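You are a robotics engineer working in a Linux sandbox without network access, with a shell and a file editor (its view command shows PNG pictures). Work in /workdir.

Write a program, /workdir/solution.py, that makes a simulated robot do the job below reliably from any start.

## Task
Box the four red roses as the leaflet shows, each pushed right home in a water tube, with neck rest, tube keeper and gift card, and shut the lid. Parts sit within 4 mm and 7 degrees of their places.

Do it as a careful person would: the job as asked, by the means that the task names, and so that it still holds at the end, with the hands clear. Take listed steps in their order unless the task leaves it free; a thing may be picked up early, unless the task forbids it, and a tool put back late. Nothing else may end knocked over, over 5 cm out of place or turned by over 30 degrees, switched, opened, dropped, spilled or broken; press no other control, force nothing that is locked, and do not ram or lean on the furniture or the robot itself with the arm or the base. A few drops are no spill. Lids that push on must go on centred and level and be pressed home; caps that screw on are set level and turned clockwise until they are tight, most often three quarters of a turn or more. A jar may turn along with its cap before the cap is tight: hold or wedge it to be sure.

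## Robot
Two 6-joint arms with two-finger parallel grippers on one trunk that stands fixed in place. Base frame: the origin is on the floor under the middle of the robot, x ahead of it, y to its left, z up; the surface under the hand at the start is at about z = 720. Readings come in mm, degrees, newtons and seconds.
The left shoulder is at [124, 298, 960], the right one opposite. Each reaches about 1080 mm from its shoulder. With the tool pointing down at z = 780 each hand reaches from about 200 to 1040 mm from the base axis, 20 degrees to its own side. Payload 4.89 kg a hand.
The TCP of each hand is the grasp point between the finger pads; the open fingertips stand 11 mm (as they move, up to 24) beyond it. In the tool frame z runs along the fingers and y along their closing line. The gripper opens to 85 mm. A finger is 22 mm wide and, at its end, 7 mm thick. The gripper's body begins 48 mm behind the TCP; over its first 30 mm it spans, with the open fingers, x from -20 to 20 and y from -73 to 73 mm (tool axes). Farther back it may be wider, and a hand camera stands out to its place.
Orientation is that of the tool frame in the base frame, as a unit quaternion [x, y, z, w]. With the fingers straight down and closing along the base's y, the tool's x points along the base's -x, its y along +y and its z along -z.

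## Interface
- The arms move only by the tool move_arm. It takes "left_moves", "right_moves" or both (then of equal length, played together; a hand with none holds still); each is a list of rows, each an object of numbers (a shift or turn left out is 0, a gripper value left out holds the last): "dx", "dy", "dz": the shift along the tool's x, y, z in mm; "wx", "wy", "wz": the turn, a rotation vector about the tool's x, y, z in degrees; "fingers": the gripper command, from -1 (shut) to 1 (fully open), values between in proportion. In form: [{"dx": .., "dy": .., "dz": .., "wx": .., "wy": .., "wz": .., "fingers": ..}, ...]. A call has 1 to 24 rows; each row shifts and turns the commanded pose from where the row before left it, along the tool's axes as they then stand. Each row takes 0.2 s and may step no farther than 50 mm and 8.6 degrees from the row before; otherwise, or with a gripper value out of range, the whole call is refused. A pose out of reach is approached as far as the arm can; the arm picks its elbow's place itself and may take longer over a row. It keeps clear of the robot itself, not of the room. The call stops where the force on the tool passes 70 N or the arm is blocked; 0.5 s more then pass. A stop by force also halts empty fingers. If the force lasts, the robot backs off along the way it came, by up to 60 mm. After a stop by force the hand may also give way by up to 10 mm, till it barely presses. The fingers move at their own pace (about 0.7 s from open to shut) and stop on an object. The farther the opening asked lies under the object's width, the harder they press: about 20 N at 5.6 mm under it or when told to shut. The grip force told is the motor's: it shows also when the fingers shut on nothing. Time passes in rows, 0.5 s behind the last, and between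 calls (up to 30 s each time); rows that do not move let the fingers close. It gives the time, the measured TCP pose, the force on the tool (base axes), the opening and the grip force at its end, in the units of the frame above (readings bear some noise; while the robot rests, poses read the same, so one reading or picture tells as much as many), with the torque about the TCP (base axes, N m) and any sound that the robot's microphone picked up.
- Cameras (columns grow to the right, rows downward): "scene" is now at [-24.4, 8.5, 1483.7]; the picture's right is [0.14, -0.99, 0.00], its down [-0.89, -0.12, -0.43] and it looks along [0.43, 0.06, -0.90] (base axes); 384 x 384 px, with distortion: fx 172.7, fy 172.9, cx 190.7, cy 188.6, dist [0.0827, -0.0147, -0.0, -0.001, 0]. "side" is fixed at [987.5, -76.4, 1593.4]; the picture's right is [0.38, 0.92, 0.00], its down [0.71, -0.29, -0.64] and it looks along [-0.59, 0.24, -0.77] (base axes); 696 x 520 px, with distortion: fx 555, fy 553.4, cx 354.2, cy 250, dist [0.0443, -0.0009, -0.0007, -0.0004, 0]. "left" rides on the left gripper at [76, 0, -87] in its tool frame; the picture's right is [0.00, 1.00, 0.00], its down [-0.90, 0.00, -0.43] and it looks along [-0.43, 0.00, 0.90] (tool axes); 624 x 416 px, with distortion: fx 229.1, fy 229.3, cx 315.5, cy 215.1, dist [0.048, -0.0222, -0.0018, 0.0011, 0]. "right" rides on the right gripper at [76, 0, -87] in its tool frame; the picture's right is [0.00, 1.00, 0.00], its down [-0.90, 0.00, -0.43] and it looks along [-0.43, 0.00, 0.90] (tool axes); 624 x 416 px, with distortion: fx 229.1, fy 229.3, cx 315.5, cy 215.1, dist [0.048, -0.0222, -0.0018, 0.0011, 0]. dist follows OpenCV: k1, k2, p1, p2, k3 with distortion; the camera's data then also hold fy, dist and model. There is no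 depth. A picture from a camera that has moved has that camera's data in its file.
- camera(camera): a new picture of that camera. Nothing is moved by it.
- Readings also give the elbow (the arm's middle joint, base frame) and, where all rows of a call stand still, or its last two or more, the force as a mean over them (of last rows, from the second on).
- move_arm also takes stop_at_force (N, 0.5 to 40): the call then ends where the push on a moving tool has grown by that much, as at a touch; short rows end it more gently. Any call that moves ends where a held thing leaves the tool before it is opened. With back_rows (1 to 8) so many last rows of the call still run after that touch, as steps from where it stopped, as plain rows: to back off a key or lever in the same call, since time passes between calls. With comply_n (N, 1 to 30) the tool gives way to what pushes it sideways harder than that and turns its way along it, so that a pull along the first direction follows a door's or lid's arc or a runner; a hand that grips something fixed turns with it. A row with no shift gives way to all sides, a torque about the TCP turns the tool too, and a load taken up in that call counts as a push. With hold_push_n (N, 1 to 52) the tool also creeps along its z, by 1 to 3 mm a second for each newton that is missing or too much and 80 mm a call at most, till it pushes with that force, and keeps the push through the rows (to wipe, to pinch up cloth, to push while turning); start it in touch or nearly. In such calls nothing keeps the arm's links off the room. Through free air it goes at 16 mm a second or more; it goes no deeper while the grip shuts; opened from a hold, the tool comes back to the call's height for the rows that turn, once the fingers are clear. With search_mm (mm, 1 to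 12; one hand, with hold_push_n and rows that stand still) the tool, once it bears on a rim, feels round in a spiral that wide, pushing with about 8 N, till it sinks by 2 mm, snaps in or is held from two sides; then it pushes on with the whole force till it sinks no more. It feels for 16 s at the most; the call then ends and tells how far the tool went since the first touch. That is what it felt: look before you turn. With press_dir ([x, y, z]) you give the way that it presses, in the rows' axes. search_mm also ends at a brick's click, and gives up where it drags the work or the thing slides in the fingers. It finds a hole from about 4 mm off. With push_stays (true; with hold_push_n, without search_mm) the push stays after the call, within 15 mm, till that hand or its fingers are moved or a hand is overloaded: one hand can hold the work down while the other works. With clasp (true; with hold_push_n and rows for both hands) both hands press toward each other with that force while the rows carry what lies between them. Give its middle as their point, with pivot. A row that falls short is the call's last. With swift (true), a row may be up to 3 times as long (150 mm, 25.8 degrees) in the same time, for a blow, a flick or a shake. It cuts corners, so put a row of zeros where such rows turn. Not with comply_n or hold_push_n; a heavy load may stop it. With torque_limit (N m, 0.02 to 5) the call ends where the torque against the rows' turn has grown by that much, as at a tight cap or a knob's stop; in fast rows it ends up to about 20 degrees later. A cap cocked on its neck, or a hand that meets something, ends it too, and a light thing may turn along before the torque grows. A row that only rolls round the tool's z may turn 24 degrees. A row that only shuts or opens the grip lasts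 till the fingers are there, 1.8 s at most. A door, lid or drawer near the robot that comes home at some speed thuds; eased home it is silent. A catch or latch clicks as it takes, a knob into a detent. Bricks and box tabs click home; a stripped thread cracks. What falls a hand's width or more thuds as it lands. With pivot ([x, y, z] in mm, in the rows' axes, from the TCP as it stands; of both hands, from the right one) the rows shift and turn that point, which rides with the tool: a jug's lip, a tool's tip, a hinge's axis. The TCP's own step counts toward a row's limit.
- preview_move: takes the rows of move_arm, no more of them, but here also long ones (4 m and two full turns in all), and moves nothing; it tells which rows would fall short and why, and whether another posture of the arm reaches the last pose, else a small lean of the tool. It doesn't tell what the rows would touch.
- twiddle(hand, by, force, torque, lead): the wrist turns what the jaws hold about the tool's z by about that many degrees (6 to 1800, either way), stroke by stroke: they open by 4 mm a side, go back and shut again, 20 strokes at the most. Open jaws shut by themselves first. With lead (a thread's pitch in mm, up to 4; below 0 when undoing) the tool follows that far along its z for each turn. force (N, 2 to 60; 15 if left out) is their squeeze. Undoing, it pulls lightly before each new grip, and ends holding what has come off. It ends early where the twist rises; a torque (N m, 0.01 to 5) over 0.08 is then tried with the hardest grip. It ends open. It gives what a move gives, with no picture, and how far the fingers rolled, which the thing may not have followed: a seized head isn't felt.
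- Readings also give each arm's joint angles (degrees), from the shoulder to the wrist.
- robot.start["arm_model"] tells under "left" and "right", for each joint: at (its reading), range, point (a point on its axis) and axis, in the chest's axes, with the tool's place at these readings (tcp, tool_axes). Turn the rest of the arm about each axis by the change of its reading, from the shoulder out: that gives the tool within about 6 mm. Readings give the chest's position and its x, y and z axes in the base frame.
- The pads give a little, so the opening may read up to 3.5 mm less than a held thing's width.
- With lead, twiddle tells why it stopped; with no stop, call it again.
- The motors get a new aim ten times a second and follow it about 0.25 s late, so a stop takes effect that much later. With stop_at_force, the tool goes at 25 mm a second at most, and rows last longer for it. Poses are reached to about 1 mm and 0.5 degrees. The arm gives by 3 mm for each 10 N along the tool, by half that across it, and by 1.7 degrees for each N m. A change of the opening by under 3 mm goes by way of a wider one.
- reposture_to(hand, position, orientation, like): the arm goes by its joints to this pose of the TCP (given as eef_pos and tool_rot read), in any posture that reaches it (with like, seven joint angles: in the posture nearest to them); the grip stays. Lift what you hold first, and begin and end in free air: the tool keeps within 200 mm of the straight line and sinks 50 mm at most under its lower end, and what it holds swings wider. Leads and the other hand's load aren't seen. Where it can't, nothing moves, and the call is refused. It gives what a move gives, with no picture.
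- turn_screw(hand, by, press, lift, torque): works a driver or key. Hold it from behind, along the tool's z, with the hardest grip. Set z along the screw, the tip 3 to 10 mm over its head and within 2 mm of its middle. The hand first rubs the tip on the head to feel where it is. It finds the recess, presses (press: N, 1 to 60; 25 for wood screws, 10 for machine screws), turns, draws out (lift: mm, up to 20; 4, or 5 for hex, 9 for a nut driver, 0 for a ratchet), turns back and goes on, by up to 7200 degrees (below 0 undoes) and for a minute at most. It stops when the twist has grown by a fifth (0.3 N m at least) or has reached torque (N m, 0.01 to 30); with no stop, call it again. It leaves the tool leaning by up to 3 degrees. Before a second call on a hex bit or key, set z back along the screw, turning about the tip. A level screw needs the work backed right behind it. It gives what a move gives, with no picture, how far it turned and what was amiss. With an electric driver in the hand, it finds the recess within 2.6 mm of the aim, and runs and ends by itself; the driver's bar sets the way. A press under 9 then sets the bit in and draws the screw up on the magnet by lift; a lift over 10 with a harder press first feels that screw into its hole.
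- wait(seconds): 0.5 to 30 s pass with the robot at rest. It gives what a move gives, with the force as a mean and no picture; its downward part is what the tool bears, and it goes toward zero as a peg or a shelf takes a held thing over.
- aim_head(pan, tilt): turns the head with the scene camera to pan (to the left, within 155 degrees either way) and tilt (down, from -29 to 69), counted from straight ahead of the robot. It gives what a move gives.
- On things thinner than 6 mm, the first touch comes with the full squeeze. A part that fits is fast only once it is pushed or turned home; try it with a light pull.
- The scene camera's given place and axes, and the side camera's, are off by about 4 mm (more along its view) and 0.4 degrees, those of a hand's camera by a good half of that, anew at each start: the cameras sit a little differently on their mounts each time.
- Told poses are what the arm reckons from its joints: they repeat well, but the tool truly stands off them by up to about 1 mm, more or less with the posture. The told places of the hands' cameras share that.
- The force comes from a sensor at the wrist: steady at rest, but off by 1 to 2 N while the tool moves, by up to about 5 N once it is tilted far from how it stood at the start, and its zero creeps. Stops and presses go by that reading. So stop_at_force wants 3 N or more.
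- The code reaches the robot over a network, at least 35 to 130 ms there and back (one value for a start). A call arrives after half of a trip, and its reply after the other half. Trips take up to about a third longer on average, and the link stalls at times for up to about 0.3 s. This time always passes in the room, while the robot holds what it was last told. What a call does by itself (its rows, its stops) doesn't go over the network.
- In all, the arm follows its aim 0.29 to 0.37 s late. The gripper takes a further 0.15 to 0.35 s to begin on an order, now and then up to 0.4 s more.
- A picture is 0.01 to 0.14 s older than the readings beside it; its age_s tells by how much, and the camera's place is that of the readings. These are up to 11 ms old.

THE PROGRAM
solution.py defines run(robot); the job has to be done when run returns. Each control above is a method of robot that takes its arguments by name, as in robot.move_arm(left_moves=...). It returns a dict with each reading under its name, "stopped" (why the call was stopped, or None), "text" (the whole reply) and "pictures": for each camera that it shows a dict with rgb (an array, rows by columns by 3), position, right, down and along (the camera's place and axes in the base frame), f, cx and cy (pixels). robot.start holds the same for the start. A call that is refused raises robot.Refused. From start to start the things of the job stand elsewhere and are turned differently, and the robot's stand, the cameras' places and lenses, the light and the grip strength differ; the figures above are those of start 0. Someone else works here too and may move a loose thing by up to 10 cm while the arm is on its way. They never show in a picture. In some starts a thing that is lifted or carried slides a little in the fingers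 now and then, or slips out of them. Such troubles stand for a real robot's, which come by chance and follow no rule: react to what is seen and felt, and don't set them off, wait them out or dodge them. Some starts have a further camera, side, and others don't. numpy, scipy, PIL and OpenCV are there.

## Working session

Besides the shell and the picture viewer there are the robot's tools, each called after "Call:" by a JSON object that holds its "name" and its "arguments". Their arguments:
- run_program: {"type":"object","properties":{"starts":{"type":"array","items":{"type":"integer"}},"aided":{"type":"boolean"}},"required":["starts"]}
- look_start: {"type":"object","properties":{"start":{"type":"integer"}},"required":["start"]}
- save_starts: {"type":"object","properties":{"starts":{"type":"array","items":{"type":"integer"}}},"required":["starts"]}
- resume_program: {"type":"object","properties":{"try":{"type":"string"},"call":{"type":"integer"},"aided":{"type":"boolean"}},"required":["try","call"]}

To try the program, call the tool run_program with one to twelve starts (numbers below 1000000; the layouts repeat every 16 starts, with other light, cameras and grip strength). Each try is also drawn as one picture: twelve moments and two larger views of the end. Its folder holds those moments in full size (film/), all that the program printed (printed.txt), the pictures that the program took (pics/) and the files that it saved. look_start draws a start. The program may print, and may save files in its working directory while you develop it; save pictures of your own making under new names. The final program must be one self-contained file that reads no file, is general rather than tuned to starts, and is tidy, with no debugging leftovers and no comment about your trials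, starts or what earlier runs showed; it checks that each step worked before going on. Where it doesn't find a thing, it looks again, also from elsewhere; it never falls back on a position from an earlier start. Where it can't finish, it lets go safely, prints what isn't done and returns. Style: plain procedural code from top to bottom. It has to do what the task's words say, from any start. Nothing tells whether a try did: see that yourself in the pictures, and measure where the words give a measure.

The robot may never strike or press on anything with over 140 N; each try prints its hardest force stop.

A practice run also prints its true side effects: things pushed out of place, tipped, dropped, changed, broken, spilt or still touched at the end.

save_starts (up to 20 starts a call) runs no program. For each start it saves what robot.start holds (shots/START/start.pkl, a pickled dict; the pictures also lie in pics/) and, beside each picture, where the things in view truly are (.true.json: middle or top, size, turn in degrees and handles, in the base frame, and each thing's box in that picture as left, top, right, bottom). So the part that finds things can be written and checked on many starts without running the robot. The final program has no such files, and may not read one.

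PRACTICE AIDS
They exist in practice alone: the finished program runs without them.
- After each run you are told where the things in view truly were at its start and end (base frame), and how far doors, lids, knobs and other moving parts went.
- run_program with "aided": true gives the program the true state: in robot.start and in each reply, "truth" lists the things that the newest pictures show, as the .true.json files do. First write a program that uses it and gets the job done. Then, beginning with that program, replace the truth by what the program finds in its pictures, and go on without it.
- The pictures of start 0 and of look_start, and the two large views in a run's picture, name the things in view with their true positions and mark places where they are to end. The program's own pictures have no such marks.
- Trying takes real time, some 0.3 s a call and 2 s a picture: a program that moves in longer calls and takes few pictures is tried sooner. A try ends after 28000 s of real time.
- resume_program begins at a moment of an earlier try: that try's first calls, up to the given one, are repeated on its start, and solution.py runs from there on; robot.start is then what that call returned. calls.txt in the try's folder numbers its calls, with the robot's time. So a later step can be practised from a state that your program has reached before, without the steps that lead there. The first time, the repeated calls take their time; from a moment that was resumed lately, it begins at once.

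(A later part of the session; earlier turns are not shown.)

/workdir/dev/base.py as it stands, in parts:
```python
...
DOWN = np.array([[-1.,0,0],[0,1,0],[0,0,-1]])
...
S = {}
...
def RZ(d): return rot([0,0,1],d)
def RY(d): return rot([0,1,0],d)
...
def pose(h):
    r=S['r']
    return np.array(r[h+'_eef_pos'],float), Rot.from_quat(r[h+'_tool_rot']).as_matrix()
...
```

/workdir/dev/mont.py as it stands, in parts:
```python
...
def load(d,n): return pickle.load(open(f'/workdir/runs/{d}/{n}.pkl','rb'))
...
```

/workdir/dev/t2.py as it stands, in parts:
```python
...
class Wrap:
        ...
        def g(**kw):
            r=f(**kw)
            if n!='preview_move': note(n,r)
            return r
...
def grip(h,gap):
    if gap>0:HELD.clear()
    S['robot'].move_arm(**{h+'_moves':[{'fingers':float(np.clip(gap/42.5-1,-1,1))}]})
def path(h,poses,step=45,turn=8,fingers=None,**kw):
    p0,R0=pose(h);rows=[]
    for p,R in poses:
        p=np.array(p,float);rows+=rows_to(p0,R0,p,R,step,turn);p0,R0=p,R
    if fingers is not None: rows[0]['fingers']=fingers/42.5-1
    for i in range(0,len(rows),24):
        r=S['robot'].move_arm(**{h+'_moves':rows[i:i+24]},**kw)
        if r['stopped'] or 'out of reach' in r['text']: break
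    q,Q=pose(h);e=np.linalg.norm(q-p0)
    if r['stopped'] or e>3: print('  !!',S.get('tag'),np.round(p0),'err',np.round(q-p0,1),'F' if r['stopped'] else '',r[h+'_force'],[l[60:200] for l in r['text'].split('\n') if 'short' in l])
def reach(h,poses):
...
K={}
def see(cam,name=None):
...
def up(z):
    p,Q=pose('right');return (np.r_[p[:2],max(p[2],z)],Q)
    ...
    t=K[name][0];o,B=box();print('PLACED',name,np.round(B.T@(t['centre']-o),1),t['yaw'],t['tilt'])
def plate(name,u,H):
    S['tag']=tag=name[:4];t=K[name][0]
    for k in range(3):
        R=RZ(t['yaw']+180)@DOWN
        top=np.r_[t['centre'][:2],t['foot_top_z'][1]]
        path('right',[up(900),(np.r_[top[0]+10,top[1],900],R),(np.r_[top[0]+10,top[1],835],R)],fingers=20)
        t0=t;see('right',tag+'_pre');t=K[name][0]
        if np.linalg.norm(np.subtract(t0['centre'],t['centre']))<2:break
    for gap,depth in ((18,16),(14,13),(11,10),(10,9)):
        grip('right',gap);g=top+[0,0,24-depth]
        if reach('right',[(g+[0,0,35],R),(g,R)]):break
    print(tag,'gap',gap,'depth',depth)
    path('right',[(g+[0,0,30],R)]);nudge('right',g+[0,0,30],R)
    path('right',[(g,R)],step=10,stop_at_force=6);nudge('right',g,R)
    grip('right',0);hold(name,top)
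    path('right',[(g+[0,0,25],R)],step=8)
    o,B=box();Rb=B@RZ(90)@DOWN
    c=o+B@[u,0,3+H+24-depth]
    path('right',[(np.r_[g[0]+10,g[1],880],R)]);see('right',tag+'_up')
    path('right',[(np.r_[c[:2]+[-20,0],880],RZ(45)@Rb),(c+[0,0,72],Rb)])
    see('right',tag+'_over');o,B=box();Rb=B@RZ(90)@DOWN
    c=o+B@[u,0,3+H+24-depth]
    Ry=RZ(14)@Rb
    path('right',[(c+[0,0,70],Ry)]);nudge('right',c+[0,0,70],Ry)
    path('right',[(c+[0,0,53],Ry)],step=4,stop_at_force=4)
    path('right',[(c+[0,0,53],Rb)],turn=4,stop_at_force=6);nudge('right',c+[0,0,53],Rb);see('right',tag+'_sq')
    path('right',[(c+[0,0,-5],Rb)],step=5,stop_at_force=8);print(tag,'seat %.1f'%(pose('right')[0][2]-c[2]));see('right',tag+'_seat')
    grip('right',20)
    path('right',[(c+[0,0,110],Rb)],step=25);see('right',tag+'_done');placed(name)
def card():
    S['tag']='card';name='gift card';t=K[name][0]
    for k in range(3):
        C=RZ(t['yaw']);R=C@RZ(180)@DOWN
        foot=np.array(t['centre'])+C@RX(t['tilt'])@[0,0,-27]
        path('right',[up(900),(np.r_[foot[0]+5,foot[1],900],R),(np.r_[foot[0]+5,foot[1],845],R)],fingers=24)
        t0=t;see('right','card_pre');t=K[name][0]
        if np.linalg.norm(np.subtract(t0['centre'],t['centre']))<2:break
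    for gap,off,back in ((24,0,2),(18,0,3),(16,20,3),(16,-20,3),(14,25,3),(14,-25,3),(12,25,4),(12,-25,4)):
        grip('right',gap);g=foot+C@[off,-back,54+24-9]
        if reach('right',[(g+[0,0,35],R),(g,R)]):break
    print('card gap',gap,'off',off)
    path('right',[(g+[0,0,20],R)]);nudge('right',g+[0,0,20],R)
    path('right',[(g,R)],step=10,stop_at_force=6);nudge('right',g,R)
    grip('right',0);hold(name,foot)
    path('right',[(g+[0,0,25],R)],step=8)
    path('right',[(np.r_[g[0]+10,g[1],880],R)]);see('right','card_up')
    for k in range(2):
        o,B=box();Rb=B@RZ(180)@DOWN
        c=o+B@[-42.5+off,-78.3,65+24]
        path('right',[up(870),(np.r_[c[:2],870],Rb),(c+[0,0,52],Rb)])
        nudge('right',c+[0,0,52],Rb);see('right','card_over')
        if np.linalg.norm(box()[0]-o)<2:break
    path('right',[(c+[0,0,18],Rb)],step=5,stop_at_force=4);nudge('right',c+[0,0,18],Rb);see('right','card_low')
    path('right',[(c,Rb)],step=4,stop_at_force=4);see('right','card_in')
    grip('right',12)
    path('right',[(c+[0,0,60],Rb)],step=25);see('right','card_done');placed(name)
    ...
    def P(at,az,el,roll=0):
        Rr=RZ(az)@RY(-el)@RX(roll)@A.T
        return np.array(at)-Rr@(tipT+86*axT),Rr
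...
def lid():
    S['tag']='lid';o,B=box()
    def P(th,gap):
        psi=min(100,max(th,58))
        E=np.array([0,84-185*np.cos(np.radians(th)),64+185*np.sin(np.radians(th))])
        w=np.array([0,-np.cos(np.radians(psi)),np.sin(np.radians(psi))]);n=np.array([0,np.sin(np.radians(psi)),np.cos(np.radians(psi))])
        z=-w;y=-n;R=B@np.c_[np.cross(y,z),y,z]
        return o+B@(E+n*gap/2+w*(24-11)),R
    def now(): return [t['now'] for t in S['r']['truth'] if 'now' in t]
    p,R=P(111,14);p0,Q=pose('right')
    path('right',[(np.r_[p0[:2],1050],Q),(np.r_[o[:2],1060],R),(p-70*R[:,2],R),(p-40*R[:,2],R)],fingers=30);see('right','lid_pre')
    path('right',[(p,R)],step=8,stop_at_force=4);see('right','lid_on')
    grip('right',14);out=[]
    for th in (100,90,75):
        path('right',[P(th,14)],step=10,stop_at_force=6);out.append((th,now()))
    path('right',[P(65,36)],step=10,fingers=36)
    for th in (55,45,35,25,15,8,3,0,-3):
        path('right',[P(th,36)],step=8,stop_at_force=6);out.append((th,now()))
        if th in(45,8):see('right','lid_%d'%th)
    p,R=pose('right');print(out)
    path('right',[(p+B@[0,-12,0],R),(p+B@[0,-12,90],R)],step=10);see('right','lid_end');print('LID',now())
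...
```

Call:
{"name": "run_program", "arguments": {"starts": [0,6], "aided": true}}

```text
start 0: the program ran to its end; ended at 369 s after 275 calls; force stops 0; side effects: none; picture: runs/012_start0/film.png
truly, at the start (base frame, mm): long rose box middle [368.0, 111.0, 752.0], turned -91.0 degrees; neck rest middle [187.0, 182.0, 745.0], turned -99.0 degrees; tube keeper middle [222.0, 177.0, 753.0], turned -99.0 degrees; gift card middle [182.0, 23.0, 753.0], turned -81.0 degrees; water tube middle [264.0, 358.0, 766.0], turned -83.0 degrees; water tube middle [310.0, 363.0, 766.0], turned -83.0 degrees; water tube middle [356.0, 368.0, 766.0], turned -83.0 degrees; water tube middle [401.0, 373.0, 766.0], turned -83.0 degrees; long red rose middle [332.0, -114.0, 733.0], turned 0.0 degrees; short red rose middle [297.0, -157.0, 734.0], turned 0.0 degrees; long red rose middle [332.0, -200.0, 733.0], turned 0.0 degrees; short red rose middle [297.0, -243.0, 734.0], turned 0.0 degrees; rose box leaflet middle [638.0, 80.0, 853.0], turned -95.0 degrees; rose box lid middle [486.0, 109.0, 863.0], turned to 112.0 degrees (shut 0.0, open 112.0); tube rack middle [333.0, 366.0, 738.0], turned -83.0 degrees
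truly, at the end (base frame, mm): long rose box middle [367.0, 111.0, 752.0], turned -91.0 degrees; neck rest middle [367.0, 62.0, 727.0], turned -179.0 degrees; tube keeper middle [370.0, 255.0, 751.0], turned 179.0 degrees; gift card middle [289.0, 154.0, 751.0], turned -91.0 degrees; water tube middle [421.0, 247.0, 750.0], turned -180.0 degrees; water tube middle [387.0, 250.0, 751.0], turned 179.0 degrees; water tube middle [353.0, 251.0, 751.0], turned 179.0 degrees; water tube middle [319.0, 250.0, 750.0], turned 178.0 degrees; long red rose middle [314.0, 109.0, 749.0], turned 87.0 degrees; short red rose middle [350.0, 145.0, 751.0], turned -104.0 degrees; long red rose middle [384.0, 109.0, 749.0], turned 89.0 degrees; short red rose middle [422.0, 142.0, 751.0], turned -79.0 degrees; rose box lid middle [366.0, 111.0, 786.0], turned to -0.0 degrees (shut 0.0, open 112.0); slotted block middle [205.0, 180.0, 729.0], turned -99.0 degrees; card holder middle [184.0, 23.0, 728.0], turned -81.0 degrees; tube rack middle [333.0, 365.0, 738.0], turned -83.0 degrees
truly, parts that move: rose box lid turns from 0 (shut) to 112 (open) degrees: 112 at the start, -0 to 112 on the way, -0 at the end
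ACED neck rest [49.   0.9  7. ] -179.0 90
  !! r0 [ 260. -243.  745.] err [1.3 0.2 1.5] F [-0.1, -0.6, 1.2] []
  hold r0 [-36.9  -0.3  -6.8] -1.0 85 5.9 18.3
r0 az 60 [264. 358. 805.]
   r0 heard: snap
  !! r0 [256. 345. 827.] err [-0.2  0.  10.3] F [-0.8, -0.8, 2.7] []
r0 home -64.7
  !! r0 [415. 177. 761.] err [ 0.7 -0.4  4.9] F [-0.7, -0.4, 1.8] []
r0 laid 0.9
PLACED short red rose [-32.9  52.4  32. ] -3.0 89
PLACED water tube [-138.9   52.6   31. ] 178.0 89
  !! r1 [ 260. -200.  743.] err [1.5 0.2 2.8] F [-0.1, -0.8, 1.1] []
  hold r1 [-67.5   0.1 -23.3] -2.0 86 5.9 18.5
r1 az 45 [310. 363. 805.]
   r1 heard: snap
  !! r1 [298. 351. 827.] err [-0.3 -0.4 10.4] F [-0.8, 0.3, 2.0] []
r1 home -64.6
  !! r1 [386. 178. 763.] err [0.  0.2 4. ] F [-0.8, -0.4, 1.5] []
r1 laid -0.0
PLACED long red rose [ 1.7 17.  29. ] 89.0 91
PLACED water tube [-139.3   17.6   31. ] 179.0 91
  !! r2 [ 260. -157.  745.] err [0.7 0.1 1.5] F [-0.3, -0.7, 1.4] []
  hold r2 [-37.5  -0.   -7.2] 0.0 85 5.9 18.1
r2 az 45 [356. 368. 805.]
   r2 heard: snap
  !! r2 [345. 357. 827.] err [-0.4  0.1 10.6] F [-0.6, -0.1, 1.6] []
r2 home -64.4
  !! r2 [352. 179. 762.] err [-0.2  0.7  4.5] F [-1.1, -0.2, 1.6] []
r2 laid 0.5
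PLACED short red rose [-34.7 -17.6  31. ] -105.0 90
PLACED water tube [-139.7  -17.4   31. ] 179.0 90
  !! r3 [ 260. -117.  743.] err [ 3.3 -1.   5.6] F [-1.0, -0.9, 1.6] []
  shifted 43.993373779291716 [332.0, -132.0, 733.0] 0.0 86
  !! r3 [ 260. -132.  743.] err [1.9 1.  3. ] F [-0.2, -0.5, 1.3] []
  hold r3 [-67.    0.  -23.2] 0.0 86 5.9 18.6
r3 az 30 [401. 373. 805.]
   r3 heard: snap
  !! r3 [386. 365. 828.] err [-0.4  0.7  9.9] F [-0.7, 0.0, 1.0] []
r3 home -65.1
  !! r3 [322. 179. 763.] err [ 0.9 -0.6  4. ] F [-1.9, -1.4, 2.7] []
r3 laid -0.0
PLACED long red rose [  2.9 -53.   29. ] 87.0 91
PLACED water tube [-138.1  -50.4   30. ] 178.0 91
tube gap 18 depth 16
  hold tube [ 0.1 -0.1 35.4] -99.0 1 5.9 18.9
  !! tube [371. 256. 780.] err [ 0.4 -0.1  6.1] F [0.1, 0.1, 1.5] []
tube seat 1.1
PLACED tube keeper [-144.    -0.5   31. ] 179.0 0
  changed lid rose box lid [486.0, 109.0, 863.0] [393.0, 110.0, 845.0] None None
  changed lid rose box lid [393.0, 110.0, 845.0] [368.0, 111.0, 797.0] None None
   lid heard: thud
[(100, [103.2]), (90, [93.1]), (75, [74.6]), (55, [54.8]), (45, [44.6]), (35, [35.0]), (25, [24.8]), (15, [15.3]), (8, [7.7]), (3, [2.9]), (0, [-0.0]), (-3, [-0.0])]
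  changed lid rose box lid [368.0, 111.0, 797.0] [366.0, 111.0, 786.0] None None
LID [-0.0]

start 6: the program ran to its end; ended at 389 s after 292 calls; force stops 0; side effects: none; picture: runs/012_start6/film.png
truly, at the start (base frame, mm): long rose box middle [413.0, 109.0, 752.0], turned -91.0 degrees; neck rest middle [183.0, 238.0, 745.0], turned -91.0 degrees; tube keeper middle [219.0, 237.0, 753.0], turned -91.0 degrees; gift card middle [266.0, 88.0, 753.0], turned -98.0 degrees; water tube middle [291.0, 348.0, 766.0], turned -87.0 degrees; water tube middle [337.0, 350.0, 766.0], turned -87.0 degrees; water tube middle [383.0, 353.0, 766.0], turned -87.0 degrees; water tube middle [429.0, 356.0, 766.0], turned -87.0 degrees; long red rose middle [332.0, -114.0, 733.0], turned 0.0 degrees; short red rose middle [297.0, -157.0, 734.0], turned 0.0 degrees; long red rose middle [332.0, -200.0, 733.0], turned 0.0 degrees; short red rose middle [297.0, -243.0, 734.0], turned 0.0 degrees; tube rack middle [360.0, 352.0, 738.0], turned -87.0 degrees; rose box lid middle [530.0, 107.0, 863.0], turned to 112.0 degrees (shut 0.0, open 112.0); rose box leaflet middle [659.0, -21.0, 853.0], turned -87.0 degrees; slotted block middle [201.0, 237.0, 729.0], turned -91.0 degrees
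truly, at the end (base frame, mm): long rose box middle [413.0, 109.0, 752.0], turned -91.0 degrees; neck rest middle [183.0, 238.0, 745.0], turned -91.0 degrees; tube keeper middle [219.0, 237.0, 753.0], turned -91.0 degrees; gift card middle [336.0, 154.0, 751.0], turned -91.0 degrees; water tube middle [467.0, 247.0, 751.0], turned -179.0 degrees; water tube middle [433.0, 248.0, 751.0], turned 179.0 degrees; water tube middle [399.0, 249.0, 750.0], turned 180.0 degrees; water tube middle [365.0, 250.0, 750.0], turned 178.0 degrees; long red rose middle [360.0, 109.0, 749.0], turned 87.0 degrees; short red rose middle [397.0, 144.0, 749.0], turned 89.0 degrees; long red rose middle [430.0, 107.0, 749.0], turned 89.0 degrees; short red rose middle [468.0, 142.0, 749.0], turned 4.0 degrees; rose box lid middle [412.0, 109.0, 786.0], turned to -0.0 degrees (shut 0.0, open 112.0); card holder middle [268.0, 87.0, 728.0], turned -98.0 degrees; slotted block middle [201.0, 237.0, 729.0], turned -91.0 degrees; tube rack middle [360.0, 352.0, 738.0], turned -87.0 degrees
truly, parts that move: rose box lid turns from 0 (shut) to 112 (open) degrees: 112 at the start, -0 to 112 on the way, -0 at the end
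91
  !! r2 [ 260. -157.  745.] err [ 1.1 -0.1  1.5] F [-1.7, 1.3, -1.0] []
  hold r2 [-37.2   0.2  -7.1] 0.0 85 5.9 19.8
r2 az 30 [383. 353. 805.]
   r2 heard: snap
  !! r2 [370. 345. 827.] err [-0.6 -0.5 10.7] F [1.5, -0.1, 4.7] []
r2 home -64.3
  !! r2 [397. 177. 762.] err [0.3 0.9 3.2] F [-1.5, 1.3, 2.0] []
r2 laid -0.8
PLACED short red rose [-34.7 -16.6  29. ] 89.0 91
PLACED water tube [-139.7  -17.4   30. ] 180.0 91
  !! r3 [ 260. -117.  743.] err [ 3.1 -1.1  6. ] F [-2.5, 0.9, -0.7] []
  shifted 42.779036678656695 [332.0, -133.0, 733.0] 0.0 86
  !! r3 [ 260. -133.  743.] err [1.3 0.5 3.1] F [-2.2, 0.8, -1.1] []
  hold r3 [-67.6  -0.4 -23.7] 1.0 86 5.9 20.6
r3 az 30 [429. 356. 805.]
   r3 heard: snap
  !! r3 [414. 347. 827.] err [ 0.2  0.  10.7] F [1.1, 0.1, 4.5] []
r3 home -64.3
  !! r3 [367. 177. 763.] err [0.5 0.5 4. ] F [-2.2, 0.6, 2.0] []
r3 laid 0.0
PLACED long red rose [  0.9 -53.   29. ] 87.0 91
PLACED water tube [-140.1  -51.5   30. ] 178.0 91
  !! tube [229. 237. 835.] err [110.6 -64.3  65.2]  [-0.8, 1.4, 1.2] ['ow 6 (row 6: joint 6 at its end (1 is at the shoulder); short by 8.0 mm and 8.0 degrees)']
tube gap 10 depth 9
  !! tube [219. 237. 825.] err [120.6 -64.3  75.2]  [-1.0, 1.9, 1.3] ['ow 1 (row 1: joint 6 at its end (1 is at the shoulder); short by 9.0 mm and 8.0 degrees)']
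  !! tube [219. 237. 795.] err [122.8 -67.  103.4]  [-1.8, 0.9, 1.6] ['ow 1 (row 1: joint 6 at its end (1 is at the shoulder); short by 9.0 mm and 8.0 degrees)']
  hold tube [-89.  -83.3 161.8] -91.0 0 0.0 17.1
  !! tube [219. 237. 820.] err [123.6 -70.1  77.4]  [-1.9, 1.1, 0.4] ['ow 1 (row 1: joint 6 at its end (1 is at the shoulder); short by 8.0 mm and 7.0 degrees)']
  !! tube [229. 237. 880.] err [114.5 -70.4  17.3]  [-2.0, 2.0, 1.2] ['ow 1 (row 1: joint 6 at its end (1 is at the shoulder); short by 8.0 mm and 8.0 degrees)']
  SLID tube 338.2 [-89.  -83.3 161.8] -> [167.9  74.4 120.9] [219.0, 237.0, 753.0] -91.0 0 gap 0.0
tube seat -4.6
PLACED tube keeper [-124.6 -196.2   33. ] -91.0 0
  changed lid rose box lid [530.0, 107.0, 863.0] [438.0, 109.0, 846.0] None None
  changed lid rose box lid [438.0, 109.0, 846.0] [413.0, 109.0, 798.0] None None
  !! lid [321. 111. 795.] err [0.5 0.3 1.1] F [1.2, -0.1, 3.2] []
[(100, [103.2]), (90, [93.1]), (75, [75.0]), (55, [54.8]), (45, [45.1]), (35, [34.8]), (25, [25.0]), (15, [15.1]), (8, [8.2]), (3, [2.8]), (0, [0.2]), (-3, [-0.0])]
  changed lid rose box lid [413.0, 109.0, 798.0] [412.0, 109.0, 786.0] None None
LID [-0.0]
```

```bash
cd /workdir; for r in runs/012* runs/013*; do echo $r; cut -c1-260 $r/printed.txt; done
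```

```text
runs/012_start0
card gap 14 off 25
  hold card [-24.4  -0.1  43.2] -81.0 1 2.0 13.9
  changed card gift card [290.0, 154.0, 766.0] [290.0, 154.0, 751.0] -91.0 0
PLACED gift card [-41.6 -78.7  31. ] -91.0 0
neck gap 10 depth 9
  !! neck [187. 182. 779.] err [-0.2  0.3  5.6]  [0.4, 0.1, 0.4] ["ow 4 (row 4: the arm would meet the robot's body; short by 6.0 mm and 0.0 degrees)"]
  hold neck [ 0.4 -0.4 39.6] -99.0 0 4.3 16.2
  SLID neck 91.4 [ 0.4 -0.4 39.6] -> [ 0.1  4.2 39.6] [368.0, 103.0, 789.0] 179.0 14 gap 4.3
  !! neck [368.  99. 771.] err [ 0.3  0.2 57.5] F [0.4, 0.0, 1.4] []
neck seat 52.5
  changed neck neck rest [368.0, 103.0, 789.0] [368.0, 62.0, 727.0] -179.0 90
PLACED neck rest [49.   0.9  7. ] -179.0 90
  !! r0 [ 260. -243.  745.] err [1.3 0.2 1.5] F [-0.1, -0.6, 1.2] []
  hold r0 [-36.9  -0.3  -6.8] -1.0 85 5.9 18.3
r0 az 60 [264. 358. 805.]
   r0 heard: snap
  !! r0 [256. 345. 827.] err [-0.2  0.  10.3] F [-0.8, -0.8, 2.7] []
r0 home -64.7
  !! r0 [415. 177. 761.] err [ 0.7 -0.4  4.9] F [-0.7, -0.4, 1.8] []
r0 laid 0.9
PLACED short red rose [-32.9  52.4  32. ] -3.0 89
PLACED water tube [-138.9   52.6   31. ] 178.0 89
  !! r1 [ 260. -200.  743.] err [1.5 0.2 2.8] F [-0.1, -0.8, 1.1] []
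  hold r1 [-67.5   0.1 -23.3] -2.0 86 5.9 18.5
r1 az 45 [310. 363. 805.]
   r1 heard: snap
  !! r1 [298. 351. 827.] err [-0.3 -0.4 10.4] F [-0.8, 0.3, 2.0] []
r1 home -64.6
  !! r1 [386. 178. 763.] err [0.  0.2 4. ] F [-0.8, -0.4, 1.5] []
r1 laid -0.0
PLACED long red rose [ 1.7 17.  29. ] 89.0 91
PLACED water tube [-139.3   17.6   31. ] 179.0 91
  !! r2 [ 260. -157.  745.] err [0.7 0.1 1.5] F [-0.3, -0.7, 1.4] []
  hold r2 [-37.5  -0.   -7.2] 0.0 85 5.9 18.1
r2 az 45 [356. 368. 805.]
   r2 heard: snap
  !! r2 [345. 357. 827.] err [-0.4  0.1 10.6] F [-0.6, -0.1, 1.6] []
r2 home -64.4
  !! r2 [352. 179. 762.] err [-0.2  0.7  4.5] F [-1.1, -0.2, 1.6] []
r2 laid 0.5
PLACED short red rose [-34.7 -17.6  31. ] -105.0 90
PLACED water tube [-139.7  -17.4   31. ] 179.0 90
  !! r3 [ 260. -117.  743.] err [ 3.3 -1.   5.6] F [-1.0, -0.9, 1.6] []
  shifted 43.993373779291716 [332.0, -132.0, 733.0] 0.0 86
  !! r3 [ 260. -132.  743.] err [1.9 1.  3. ] F [-0.2, -0.5, 1.3] []
  hold r3 [-67.    0.  -23.2] 0.0 86 5.9 18.6
r3 az 30 [401. 373. 805.]
   r3 heard: snap
  !! r3 [386. 365. 828.] err [-0.4  0.7  9.9] F [-0.7, 0.0, 1.0] []
r3 home -65.1
  !! r3 [322. 179. 763.] err [ 0.9 -0.6  4. ] F [-1.9, -1.4, 2.7] []
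r3 laid -0.0
PLACED long red rose [  2.9 -53.   29. ] 87.0 91
PLACED water tube [-138.1  -50.4   30. ] 178.0 91
tube gap 18 depth 16
  hold tube [ 0.1 -0.1 35.4] -99.0 1 5.9 18.9
  !! tube [371. 256. 780.] err [ 0.4 -0.1  6.1] F [0.1, 0.1, 1.5] []
tube seat 1.1
PLACED tube keeper [-144.    -0.5   31. ] 179.0 0
  changed lid rose box lid [486.0, 109.0, 863.0] [393.0, 110.0, 845.0] None None
  changed lid rose box lid [393.0, 110.0, 845.0] [368.0, 111.0, 797.0] None None
   lid heard: thud
[(100, [103.2]), (90, [93.1]), (75, [74.6]), (55, [54.8]), (45, [44.6]), (35, [35.0]), (25, [24.8]), (15, [15.3]), (8, [7.7]), (3, [2.9]), (0, [-0.0]), (-3, [-0.0])]
  changed lid rose box lid [368.0, 111.0, 797.0] [366.0, 111.0, 786.0] None None
LID [-0.0]
runs/012_start6
card gap 24 off 0
  hold card [-0.4 -0.3 42.7] -98.0 1 1.9 15.8
  changed card gift card [336.0, 153.0, 766.0] [335.0, 154.0, 751.0] -91.0 0
PLACED gift card [-43.6 -78.8  31. ] -91.0 0
neck gap 10 depth 9
  !! neck [183. 238. 779.] err [ 0.  -0.3 26.3]  [0.3, 0.4, 1.3] ["ow 1 (row 1: the arm would meet the robot's body; short by 4.0 mm and 0.0 degrees)"]
  hold neck [-0.5  0.  60.3] -91.0 0 0.0 17.7
  SLID neck 70.0 [-0.5  0.  60.3] -> [  0.3   9.2 134.6] [183.0, 238.0, 745.0] -91.0 0 gap 0.0
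neck seat -5.0
PLACED neck rest [-125.  -232.2   25. ] -91.0 0
  !! r0 [ 260. -243.  745.] err [ 1.  -0.8  1.4] F [-2.5, 1.2, -2.1] []
  hold r0 [-37.1   0.8  -7.1] 0.0 85 5.9 20.4
r0 az 45 [291. 348. 805.]
   r0 heard: snap
  !! r0 [280. 337. 827.] err [-0.5 -0.1 10.9] F [-0.2, 0.2, 4.6] []
r0 home -64.1
  !! r0 [460. 176. 761.] err [-0.1 -0.2  3.8] F [0.4, 0.8, 2.6] []
r0 laid -0.2
PLACED short red rose [-33.9  53.4  29. ] 4.0 91
PLACED water tube [-138.9   51.6   30. ] -179.0 91
  !! r1 [ 260. -200.  743.] err [1.6 0.  3.3] F [-2.6, 2.3, -1.4] []
  hold r1 [-67.6  -0.  -23. ] 1.0 86 5.9 20.2
r1 az 45 [337. 350. 805.]
   r1 heard: snap
  !! r1 [325. 338. 827.] err [-0.6  0.1 10.6] F [0.4, 0.7, 3.5] []
r1 home -64.4
  !! r1 [431. 176. 764.] err [0.2 0.7 3.3] F [-1.5, 0.9, 2.7] []
r1 laid -0.7
PLACED long red rose [ 1.7 17.  29. ] 89.0 91
PLACED water tube [-139.3   17.6   31. ] 179.0 91
  !! r2 [ 260. -157.  745.] err [ 1.1 -0.1  1.5] F [-1.7, 1.3, -1.0] []
  hold r2 [-37.2   0.2  -7.1] 0.0 85 5.9 19.8
r2 az 30 [383. 353. 805.]
   r2 heard: snap
  !! r2 [370. 345. 827.] err [-0.6 -0.5 10.7] F [1.5, -0.1, 4.7] []
r2 home -64.3
  !! r2 [397. 177. 762.] err [0.3 0.9 3.2] F [-1.5, 1.3, 2.0] []
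r2 laid -0.8
PLACED short red rose [-34.7 -16.6  29. ] 89.0 91
PLACED water tube [-139.7  -17.4   30. ] 180.0 91
  !! r3 [ 260. -117.  743.] err [ 3.1 -1.1  6. ] F [-2.5, 0.9, -0.7] []
  shifted 42.779036678656695 [332.0, -133.0, 733.0] 0.0 86
  !! r3 [ 260. -133.  743.] err [1.3 0.5 3.1] F [-2.2, 0.8, -1.1] []
  hold r3 [-67.6  -0.4 -23.7] 1.0 86 5.9 20.6
r3 az 30 [429. 356. 805.]
   r3 heard: snap
  !! r3 [414. 347. 827.] err [ 0.2  0.  10.7] F [1.1, 0.1, 4.5] []
r3 home -64.3
  !! r3 [367. 177. 763.] err [0.5 0.5 4. ] F [-2.2, 0.6, 2.0] []
r3 laid 0.0
PLACED long red rose [  0.9 -53.   29. ] 87.0 91
PLACED water tube [-140.1  -51.5   30. ] 178.0 91
  !! tube [229. 237. 835.] err [110.6 -64.3  65.2]  [-0.8, 1.4, 1.2] ['ow 6 (row 6: joint 6 at its end (1 is at the shoulder); short by 8.0 mm and 8.0 degrees)']
tube gap 10 depth 9
  !! tube [219. 237. 825.] err [120.6 -64.3  75.2]  [-1.0, 1.9, 1.3] ['ow 1 (row 1: joint 6 at its end (1 is at the shoulder); short by 9.0 mm and 8.0 degrees)']
  !! tube [219. 237. 795.] err [122.8 -67.  103.4]  [-1.8, 0.9, 1.6] ['ow 1 (row 1: joint 6 at its end (1 is at the shoulder); short by 9.0 mm and 8.0 degrees)']
  hold tube [-89.  -83.3 161.8] -91.0 0 0.0 17.1
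  !! tube [219. 237. 820.] err [123.6 -70.1  77.4]  [-1.9, 1.1, 0.4] ['ow 1 (row 1: joint 6 at its end (1 is at the shoulder); short by 8.0 mm and 7.0 degrees)']
  !! tube [229. 237. 880.] err [114.5 -70.4  17.3]  [-2.0, 2.0, 1.2] ['ow 1 (row 1: joint 6 at its end (1 is at the shoulder); short by 8.0 mm and 8.0 degrees)']
  SLID tube 338.2 [-89.  -83.3 161.8] -> [167.9  74.4 120.9] [219.0, 237.0, 753.0] -91.0 0 gap 0.0
tube seat -4.6
PLACED tube keeper [-124.6 -196.2   33. ] -91.0 0
  changed lid rose box lid [530.0, 107.0, 863.0] [438.0, 109.0, 846.0] None None
  changed lid rose box lid [438.0, 109.0, 846.0] [413.0, 109.0, 798.0] None None
  !! lid [321. 111. 795.] err [0.5 0.3 1.1] F [1.2, -0.1, 3.2] []
[(100, [103.2]), (90, [93.1]), (75, [75.0]), (55, [54.8]), (45, [45.1]), (35, [34.8]), (25, [25.0]), (15, [15.1]), (8, [8.2]), (3, [2.8]), (0, [0.2]), (-3, [-0.0])]
  changed lid rose box lid [413.0, 109.0, 798.0] [412.0, 109.0, 786.0] None None
LID [-0.0]
runs/013*cut: 'runs/013*/printed.txt': No such file or directory
```

```bash
cd /workdir && python - <<'E'
import pickle,numpy as np
L=pickle.load(open('runs/012_start0/log.pkl','rb'))
for l in L[-22:]:
    print(l[0],l[1],np.round(l[3]),l[5],[t['now'] for t in l[6] if 'now' in t])
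s=open('dev/t2.py').read()
s=s.replace("LOG=[];","OUT=open('out.txt','w')\ndef print(*a):OUT.write(' '.join(str(x) for x in a)+'\\n');OUT.flush()\nLOG=[];")
s=s.replace("if r['stopped'] or e>3: print","if (r['stopped'] and not kw.pop('quiet',0) and e>12) or (not r['stopped'] and e>3): print")
s=s.replace('''def plate(name,u,H):
    S['tag']=tag=name[:4];t=K[name][0]
''','''def pull_block(by):
    S['tag']='pull';t=K['tube keeper'][0];R=RZ(t['yaw']+180)@DOWN;g=np.r_[t['centre'][:2],780+24-16]
    path('right',[up(870),(np.r_[g[:2],870],R),(g+[0,0,30],R)],fingers=18);path('right',[(g,R)],step=10,stop_at_force=6);grip('right',0)
    path('right',[(g+[by,0,0],R)],step=4,stop_at_force=10);grip('right',18);path('right',[(g+[by,0,60],R)]);see('right','pulled')
def pull_holder(by):
    S['tag']='pullh';t=K['card holder'][0];C=RZ(t['yaw']+90);R=C@RY(10)@DOWN;g=np.r_[t['centre'][:2],743]+C@[19,0,0]
    path('right',[up(870),(np.r_[g[0]+15,g[1],870],R)],fingers=74);path('right',[(g-50*R[:,2],R)]);see('right','holder_pre');path('right',[(g,R)],step=10,stop_at_force=5);grip('right',0)
    print('holder gap',S['r']['right_finger_gap'])
    path('right',[(g+[by,0,0],R)],step=4,stop_at_force=10);grip('right',74);path('right',[(g+[by,0,0]-70*R[:,2],R)]);see('right','pulledh')
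def plate(name,u,H):
    if name=='neck rest' and K[name][0]['centre'][0]<204:pull_block(208-K[name][0]['centre'][0])
    S['tag']=tag=name[:4];t=K[name][0]
    path('right',[up(900),(np.r_[max(pose('right')[0][0],330),pose('right')[0][1],900],RZ(10)@DOWN)])
''')
s=s.replace('''    S['tag']='card';name='gift card';t=K[name][0]
''','''    if K['gift card'][0]['centre'][0]<200:pull_holder(205-K['gift card'][0]['centre'][0])
    S['tag']='card';name='gift card';t=K[name][0]
''')
s=s.replace("path('right',[P(th,36)],step=8,stop_at_force=6)","path('right',[P(th,36)],step=8 if th>10 else 1.5,stop_at_force=6)")
open('dev/t2.py','w').write(s)
E
cat dev/base.py dev/t2.py > solution.py
```

```text
move_arm 338.8 [ 535.  109. 1008.] 30.4 [112.0]
camera 338.8 [ 535.  109. 1008.] 30.4 [112.0]
move_arm 341.2 [527. 108. 968.] 30.4 [112.0]
camera 341.2 [527. 108. 968.] 30.4 [112.0]
move_arm 342.8 [527. 108. 968.] 14.5 [112.0]
move_arm 344.9 [494. 109. 978.] 14.5 [103.2]
move_arm 347.0 [459. 109. 983.] 14.5 [93.1]
move_arm 349.7 [407. 110. 977.] 14.5 [74.6]
move_arm 351.2 [385. 111. 971.] 36.3 [64.8]
move_arm 353.2 [354. 111. 957.] 36.3 [54.8]
move_arm 355.2 [329. 112. 935.] 36.3 [44.6]
camera 355.2 [329. 112. 935.] 36.3 [44.6]
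move_arm 357.3 [309. 112. 911.] 37.0 [35.0]
move_arm 359.2 [293. 112. 882.] 37.0 [24.8]
move_arm 361.2 [282. 112. 853.] 37.0 [15.3]
move_arm 362.9 [277. 113. 829.] 37.0 [7.7]
camera 362.9 [277. 113. 829.] 37.0 [7.7]
move_arm 364.2 [275. 113. 815.] 37.0 [2.9]
move_arm 365.3 [275. 113. 805.] 36.3 [-0.0]
move_arm 366.4 [276. 113. 796.] 37.0 [-0.0]
move_arm 369.3 [264. 112. 885.] 36.3 [-0.0]
camera 369.3 [264. 112. 885.] 36.3 [-0.0]
```

Call:
{"name": "run_program", "arguments": {"starts": [1,2,3,8,16,22], "aided": true}}

```text
start 1: the program ran to its end; ended at 355 s after 257 calls; force stops 0; side effects: none; picture: runs/013_start1/film.png
truly, at the start (base frame, mm): long rose box middle [374.0, -19.0, 752.0], turned -91.0 degrees; neck rest middle [205.0, 29.0, 745.0], turned -78.0 degrees; tube keeper middle [240.0, 37.0, 753.0], turned -78.0 degrees; gift card middle [225.0, -107.0, 753.0], turned -112.0 degrees; water tube middle [257.0, 213.0, 766.0], turned -85.0 degrees; water tube middle [303.0, 217.0, 766.0], turned -85.0 degrees; water tube middle [349.0, 221.0, 766.0], turned -85.0 degrees; water tube middle [395.0, 225.0, 766.0], turned -85.0 degrees; long red rose middle [332.0, -264.0, 733.0], turned 0.0 degrees; short red rose middle [297.0, -307.0, 734.0], turned 0.0 degrees; long red rose middle [332.0, -350.0, 733.0], turned 0.0 degrees; short red rose middle [297.0, -393.0, 734.0], turned 0.0 degrees; rose box lid middle [491.0, -21.0, 863.0], turned to 112.0 degrees (shut 0.0, open 112.0); rose box leaflet middle [627.0, -139.0, 853.0], turned -88.0 degrees; tube rack middle [326.0, 219.0, 738.0], turned -85.0 degrees; satin reel middle [818.0, 115.0, 733.0], turned -180.0 degrees
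truly, at the end (base frame, mm): long rose box middle [373.0, -19.0, 752.0], turned -91.0 degrees; neck rest middle [374.0, -31.0, 743.0], turned 179.0 degrees; tube keeper middle [376.0, 126.0, 751.0], turned 179.0 degrees; gift card middle [296.0, 24.0, 751.0], turned -91.0 degrees; water tube middle [427.0, 119.0, 750.0], turned 179.0 degrees; water tube middle [393.0, 120.0, 752.0], turned 179.0 degrees; water tube middle [358.0, 120.0, 750.0], turned 180.0 degrees; water tube middle [325.0, 121.0, 752.0], turned 179.0 degrees; long red rose middle [322.0, -19.0, 750.0], turned 175.0 degrees; short red rose middle [357.0, 15.0, 750.0], turned 0.0 degrees; long red rose middle [391.0, -20.0, 750.0], turned 17.0 degrees; short red rose middle [426.0, 14.0, 750.0], turned 0.0 degrees; rose box lid middle [372.0, -19.0, 786.0], turned to -0.0 degrees (shut 0.0, open 112.0); slotted block middle [223.0, 33.0, 729.0], turned -78.0 degrees; card holder middle [226.0, -108.0, 728.0], turned -113.0 degrees; tube rack middle [326.0, 219.0, 738.0], turned -85.0 degrees
truly, parts that move: rose box lid turns from 0 (shut) to 112 (open) degrees: 112 at the start, -0 to 112 on the way, -0 at the end

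start 2: the program ran to its end; ended at 375 s after 254 calls; force stops 0; side effects: none; picture: runs/013_start2/film.png
truly, at the start (base frame, mm): long rose box middle [528.0, 11.0, 752.0], turned -88.0 degrees; neck rest middle [324.0, 166.0, 745.0], turned -101.0 degrees; tube keeper middle [359.0, 159.0, 753.0], turned -101.0 degrees; gift card middle [318.0, -49.0, 753.0], turned -96.0 degrees; water tube middle [443.0, 270.0, 766.0], turned -98.0 degrees; water tube middle [488.0, 264.0, 766.0], turned -98.0 degrees; water tube middle [534.0, 257.0, 766.0], turned -98.0 degrees; water tube middle [580.0, 251.0, 766.0], turned -98.0 degrees; long red rose middle [482.0, -214.0, 733.0], turned 0.0 degrees; short red rose middle [447.0, -257.0, 734.0], turned 0.0 degrees; long red rose middle [482.0, -300.0, 733.0], turned 0.0 degrees; short red rose middle [446.0, -343.0, 734.0], turned 0.0 degrees; tube rack middle [511.0, 260.0, 738.0], turned -98.0 degrees; rose box lid middle [646.0, 15.0, 863.0], turned to 112.0 degrees (shut 0.0, open 112.0); rose box leaflet middle [793.0, -121.0, 853.0], turned -92.0 degrees; slotted block middle [341.0, 163.0, 729.0], turned -101.0 degrees
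truly, at the end (base frame, mm): long rose box middle [527.0, 11.0, 752.0], turned -88.0 degrees; neck rest middle [528.0, -1.0, 743.0], turned -178.0 degrees; tube keeper middle [522.0, 156.0, 751.0], turned -178.0 degrees; gift card middle [447.0, 50.0, 751.0], turned -88.0 degrees; water tube middle [573.0, 150.0, 750.0], turned -178.0 degrees; water tube middle [539.0, 151.0, 752.0], turned -177.0 degrees; water tube middle [504.0, 150.0, 750.0], turned -178.0 degrees; water tube middle [471.0, 147.0, 752.0], turned -177.0 degrees; long red rose middle [476.0, 7.0, 750.0], turned 179.0 degrees; short red rose middle [508.0, 44.0, 750.0], turned 4.0 degrees; long red rose middle [544.0, 11.0, 750.0], turned 42.0 degrees; short red rose middle [577.0, 44.0, 750.0], turned 2.0 degrees; rose box lid middle [526.0, 11.0, 786.0], turned to -0.0 degrees (shut 0.0, open 112.0); card holder middle [321.0, -50.0, 728.0], turned -96.0 degrees; slotted block middle [341.0, 163.0, 729.0], turned -101.0 degrees; tube rack middle [511.0, 260.0, 738.0], turned -98.0 degrees
truly, parts that move: rose box lid turns from 0 (shut) to 112 (open) degrees: 112 at the start, -0 to 112 on the way, -0 at the end

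start 3: the program ran to its end; ended at 403 s after 285 calls; force stops 0; side effects: none; picture: runs/013_start3/film.png
truly, at the start (base frame, mm): long rose box middle [394.0, 71.0, 752.0], turned -89.0 degrees; neck rest middle [220.0, 155.0, 745.0], turned -81.0 degrees; tube keeper middle [256.0, 161.0, 753.0], turned -81.0 degrees; gift card middle [258.0, -34.0, 753.0], turned -102.0 degrees; water tube middle [349.0, 307.0, 766.0], turned -85.0 degrees; water tube middle [395.0, 312.0, 766.0], turned -85.0 degrees; water tube middle [441.0, 316.0, 766.0], turned -85.0 degrees; water tube middle [486.0, 320.0, 766.0], turned -85.0 degrees; long red rose middle [382.0, -164.0, 733.0], turned 0.0 degrees; short red rose middle [347.0, -207.0, 734.0], turned 0.0 degrees; long red rose middle [382.0, -250.0, 733.0], turned 0.0 degrees; short red rose middle [347.0, -293.0, 734.0], turned 0.0 degrees; rose box lid middle [512.0, 72.0, 863.0], turned to 112.0 degrees (shut 0.0, open 112.0); rose box leaflet middle [715.0, 11.0, 853.0], turned -89.0 degrees; satin reel middle [880.0, 305.0, 733.0], turned 180.0 degrees; satin reel middle [868.0, 215.0, 733.0], turned 180.0 degrees
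truly, at the end (base frame, mm): long rose box middle [394.0, 71.0, 752.0], turned -89.0 degrees; neck rest middle [394.0, 60.0, 743.0], turned -179.0 degrees; tube keeper middle [391.0, 217.0, 751.0], turned -179.0 degrees; gift card middle [316.0, 114.0, 751.0], turned -89.0 degrees; water tube middle [443.0, 213.0, 750.0], turned -179.0 degrees; water tube middle [408.0, 213.0, 752.0], turned -178.0 degrees; water tube middle [374.0, 211.0, 750.0], turned -179.0 degrees; water tube middle [340.0, 209.0, 752.0], turned -179.0 degrees; long red rose middle [342.0, 69.0, 750.0], turned 177.0 degrees; short red rose middle [376.0, 105.0, 750.0], turned 4.0 degrees; long red rose middle [412.0, 72.0, 750.0], turned 133.0 degrees; short red rose middle [445.0, 108.0, 750.0], turned 1.0 degrees; rose box lid middle [393.0, 71.0, 786.0], turned to -0.0 degrees (shut 0.0, open 112.0); slotted block middle [238.0, 158.0, 729.0], turned -81.0 degrees; card holder middle [261.0, -34.0, 728.0], turned -102.0 degrees; tube rack middle [417.0, 313.0, 738.0], turned -84.0 degrees
truly, parts that move: rose box lid turns from 0 (shut) to 112 (open) degrees: 112 at the start, -0 to 112 on the way, -0 at the end

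start 8: the program ran to its end; ended at 283 s after 198 calls; force stops 0; side effects: rb rose is still touched; picture: runs/013_start8/film.png
truly, at the start (base frame, mm): long rose box middle [486.0, 22.0, 752.0], turned -91.0 degrees; neck rest middle [309.0, 150.0, 745.0], turned -76.0 degrees; tube keeper middle [343.0, 159.0, 753.0], turned -76.0 degrees; gift card middle [287.0, -98.0, 753.0], turned -96.0 degrees; water tube middle [394.0, 264.0, 758.0], turned -133.0 degrees; water tube middle [479.0, 269.0, 766.0], turned -84.0 degrees; water tube middle [525.0, 274.0, 766.0], turned -84.0 degrees; water tube middle [570.0, 278.0, 766.0], turned -84.0 degrees; long red rose middle [432.0, -214.0, 733.0], turned 0.0 degrees; short red rose middle [397.0, -257.0, 734.0], turned 0.0 degrees; long red rose middle [432.0, -300.0, 733.0], turned 0.0 degrees; short red rose middle [396.0, -343.0, 734.0], turned 0.0 degrees; rose box lid middle [603.0, 19.0, 863.0], turned to 112.0 degrees (shut 0.0, open 112.0); tube rack middle [502.0, 271.0, 738.0], turned -84.0 degrees; rose box leaflet middle [735.0, 25.0, 853.0], turned -88.0 degrees; slotted block middle [326.0, 154.0, 729.0], turned -76.0 degrees
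truly, at the end (base frame, mm): long rose box middle [486.0, 22.0, 752.0], turned -91.0 degrees; neck rest middle [487.0, 10.0, 743.0], turned 179.0 degrees; tube keeper middle [344.0, 159.0, 753.0], turned -76.0 degrees; gift card middle [408.0, 67.0, 751.0], turned -91.0 degrees; water tube middle [540.0, 160.0, 750.0], turned 179.0 degrees; water tube middle [506.0, 161.0, 754.0], turned 179.0 degrees; water tube middle [472.0, 162.0, 750.0], turned 179.0 degrees; water tube middle [568.0, 276.0, 771.0], turned -87.0 degrees; long red rose middle [574.0, 280.0, 947.0], turned 28.0 degrees; short red rose middle [470.0, 57.0, 750.0], turned 5.0 degrees; long red rose middle [503.0, 20.0, 751.0], turned 89.0 degrees; short red rose middle [539.0, 54.0, 750.0], turned -1.0 degrees; tube rack middle [501.0, 270.0, 738.0], turned -84.0 degrees; rose box lid middle [603.0, 19.0, 863.0], turned to 112.0 degrees (shut 0.0, open 112.0); slotted block middle [326.0, 154.0, 729.0], turned -76.0 degrees; rose box leaflet middle [735.0, 25.0, 853.0], turned -88.0 degrees
truly, parts that move: rose box lid turns from 0 (shut) to 112 (open) degrees: 112 at the start, 112 to 112 on the way, 112 at the end

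start 16: the program ran to its end; ended at 418 s after 281 calls; force stops 0; side effects: none; picture: runs/013_start16/film.png
truly, at the start (base frame, mm): long rose box middle [368.0, 111.0, 752.0], turned -91.0 degrees; neck rest middle [187.0, 182.0, 745.0], turned -99.0 degrees; tube keeper middle [222.0, 177.0, 753.0], turned -99.0 degrees; gift card middle [182.0, 23.0, 753.0], turned -81.0 degrees; water tube middle [264.0, 358.0, 766.0], turned -83.0 degrees; water tube middle [310.0, 363.0, 766.0], turned -83.0 degrees; water tube middle [356.0, 368.0, 766.0], turned -83.0 degrees; water tube middle [401.0, 373.0, 766.0], turned -83.0 degrees; long red rose middle [332.0, -114.0, 733.0], turned 0.0 degrees; short red rose middle [297.0, -157.0, 734.0], turned 0.0 degrees; long red rose middle [332.0, -200.0, 733.0], turned 0.0 degrees; short red rose middle [297.0, -243.0, 734.0], turned 0.0 degrees; tube rack middle [333.0, 366.0, 738.0], turned -83.0 degrees; rose box lid middle [486.0, 109.0, 863.0], turned to 112.0 degrees (shut 0.0, open 112.0); rose box leaflet middle [638.0, 80.0, 853.0], turned -95.0 degrees
truly, at the end (base frame, mm): long rose box middle [367.0, 111.0, 752.0], turned -91.0 degrees; neck rest middle [367.0, 100.0, 743.0], turned 179.0 degrees; tube keeper middle [370.0, 257.0, 751.0], turned 179.0 degrees; gift card middle [289.0, 155.0, 751.0], turned -92.0 degrees; water tube middle [421.0, 251.0, 750.0], turned 179.0 degrees; water tube middle [387.0, 251.0, 752.0], turned 179.0 degrees; water tube middle [353.0, 251.0, 750.0], turned 179.0 degrees; water tube middle [320.0, 250.0, 752.0], turned 179.0 degrees; long red rose middle [316.0, 110.0, 750.0], turned 174.0 degrees; short red rose middle [351.0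, 146.0, 750.0], turned 1.0 degrees; long red rose middle [385.0, 110.0, 750.0], turned 22.0 degrees; short red rose middle [419.0, 145.0, 750.0], turned -1.0 degrees; rose box lid middle [366.0, 111.0, 786.0], turned to -0.0 degrees (shut 0.0, open 112.0); slotted block middle [224.0, 178.0, 729.0], turned -99.0 degrees; card holder middle [209.0, 24.0, 728.0], turned -81.0 degrees; tube rack middle [333.0, 365.0, 738.0], turned -84.0 degrees
truly, parts that move: rose box lid turns from 0 (shut) to 112 (open) degrees: 112 at the start, -0 to 112 on the way, -0 at the end

start 22: the program ran to its end; ended at 394 s after 281 calls; force stops 0; side effects: none; picture: runs/013_start22/film.png
truly, at the start (base frame, mm): long rose box middle [413.0, 109.0, 752.0], turned -91.0 degrees; neck rest middle [183.0, 238.0, 745.0], turned -91.0 degrees; tube keeper middle [219.0, 237.0, 753.0], turned -91.0 degrees; gift card middle [266.0, 88.0, 753.0], turned -98.0 degrees; water tube middle [291.0, 348.0, 766.0], turned -87.0 degrees; water tube middle [337.0, 350.0, 766.0], turned -87.0 degrees; water tube middle [383.0, 353.0, 766.0], turned -87.0 degrees; water tube middle [429.0, 356.0, 766.0], turned -87.0 degrees; long red rose middle [332.0, -114.0, 733.0], turned 0.0 degrees; short red rose middle [297.0, -157.0, 734.0], turned 0.0 degrees; long red rose middle [332.0, -200.0, 733.0], turned 0.0 degrees; short red rose middle [297.0, -243.0, 734.0], turned 0.0 degrees; rose box leaflet middle [659.0, -21.0, 853.0], turned -87.0 degrees; tube rack middle [360.0, 352.0, 738.0], turned -87.0 degrees; rose box lid middle [530.0, 107.0, 863.0], turned to 112.0 degrees (shut 0.0, open 112.0)
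truly, at the end (base frame, mm): long rose box middle [412.0, 108.0, 752.0], turned -92.0 degrees; neck rest middle [412.0, 96.0, 743.0], turned 178.0 degrees; tube keeper middle [417.0, 254.0, 751.0], turned 179.0 degrees; gift card middle [335.0, 153.0, 751.0], turned -92.0 degrees; water tube middle [291.0, 348.0, 766.0], turned -87.0 degrees; water tube middle [433.0, 246.0, 752.0], turned 179.0 degrees; water tube middle [399.0, 247.0, 750.0], turned 178.0 degrees; water tube middle [365.0, 246.0, 752.0], turned 179.0 degrees; long red rose middle [360.0, 106.0, 750.0], turned 175.0 degrees; short red rose middle [395.0, 141.0, 750.0], turned 0.0 degrees; long red rose middle [428.0, 106.0, 750.0], turned 47.0 degrees; short red rose middle [296.0, -244.0, 734.0], turned 0.0 degrees; rose box lid middle [411.0, 108.0, 786.0], turned to -0.0 degrees (shut 0.0, open 112.0); card holder middle [269.0, 87.0, 728.0], turned -98.0 degrees; slotted block middle [226.0, 237.0, 729.0], turned -91.0 degrees; tube rack middle [360.0, 352.0, 738.0], turned -87.0 degrees
truly, parts that move: rose box lid turns from 0 (shut) to 112 (open) degrees: 112 at the start, -0 to 112 on the way, -0 at the end
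```

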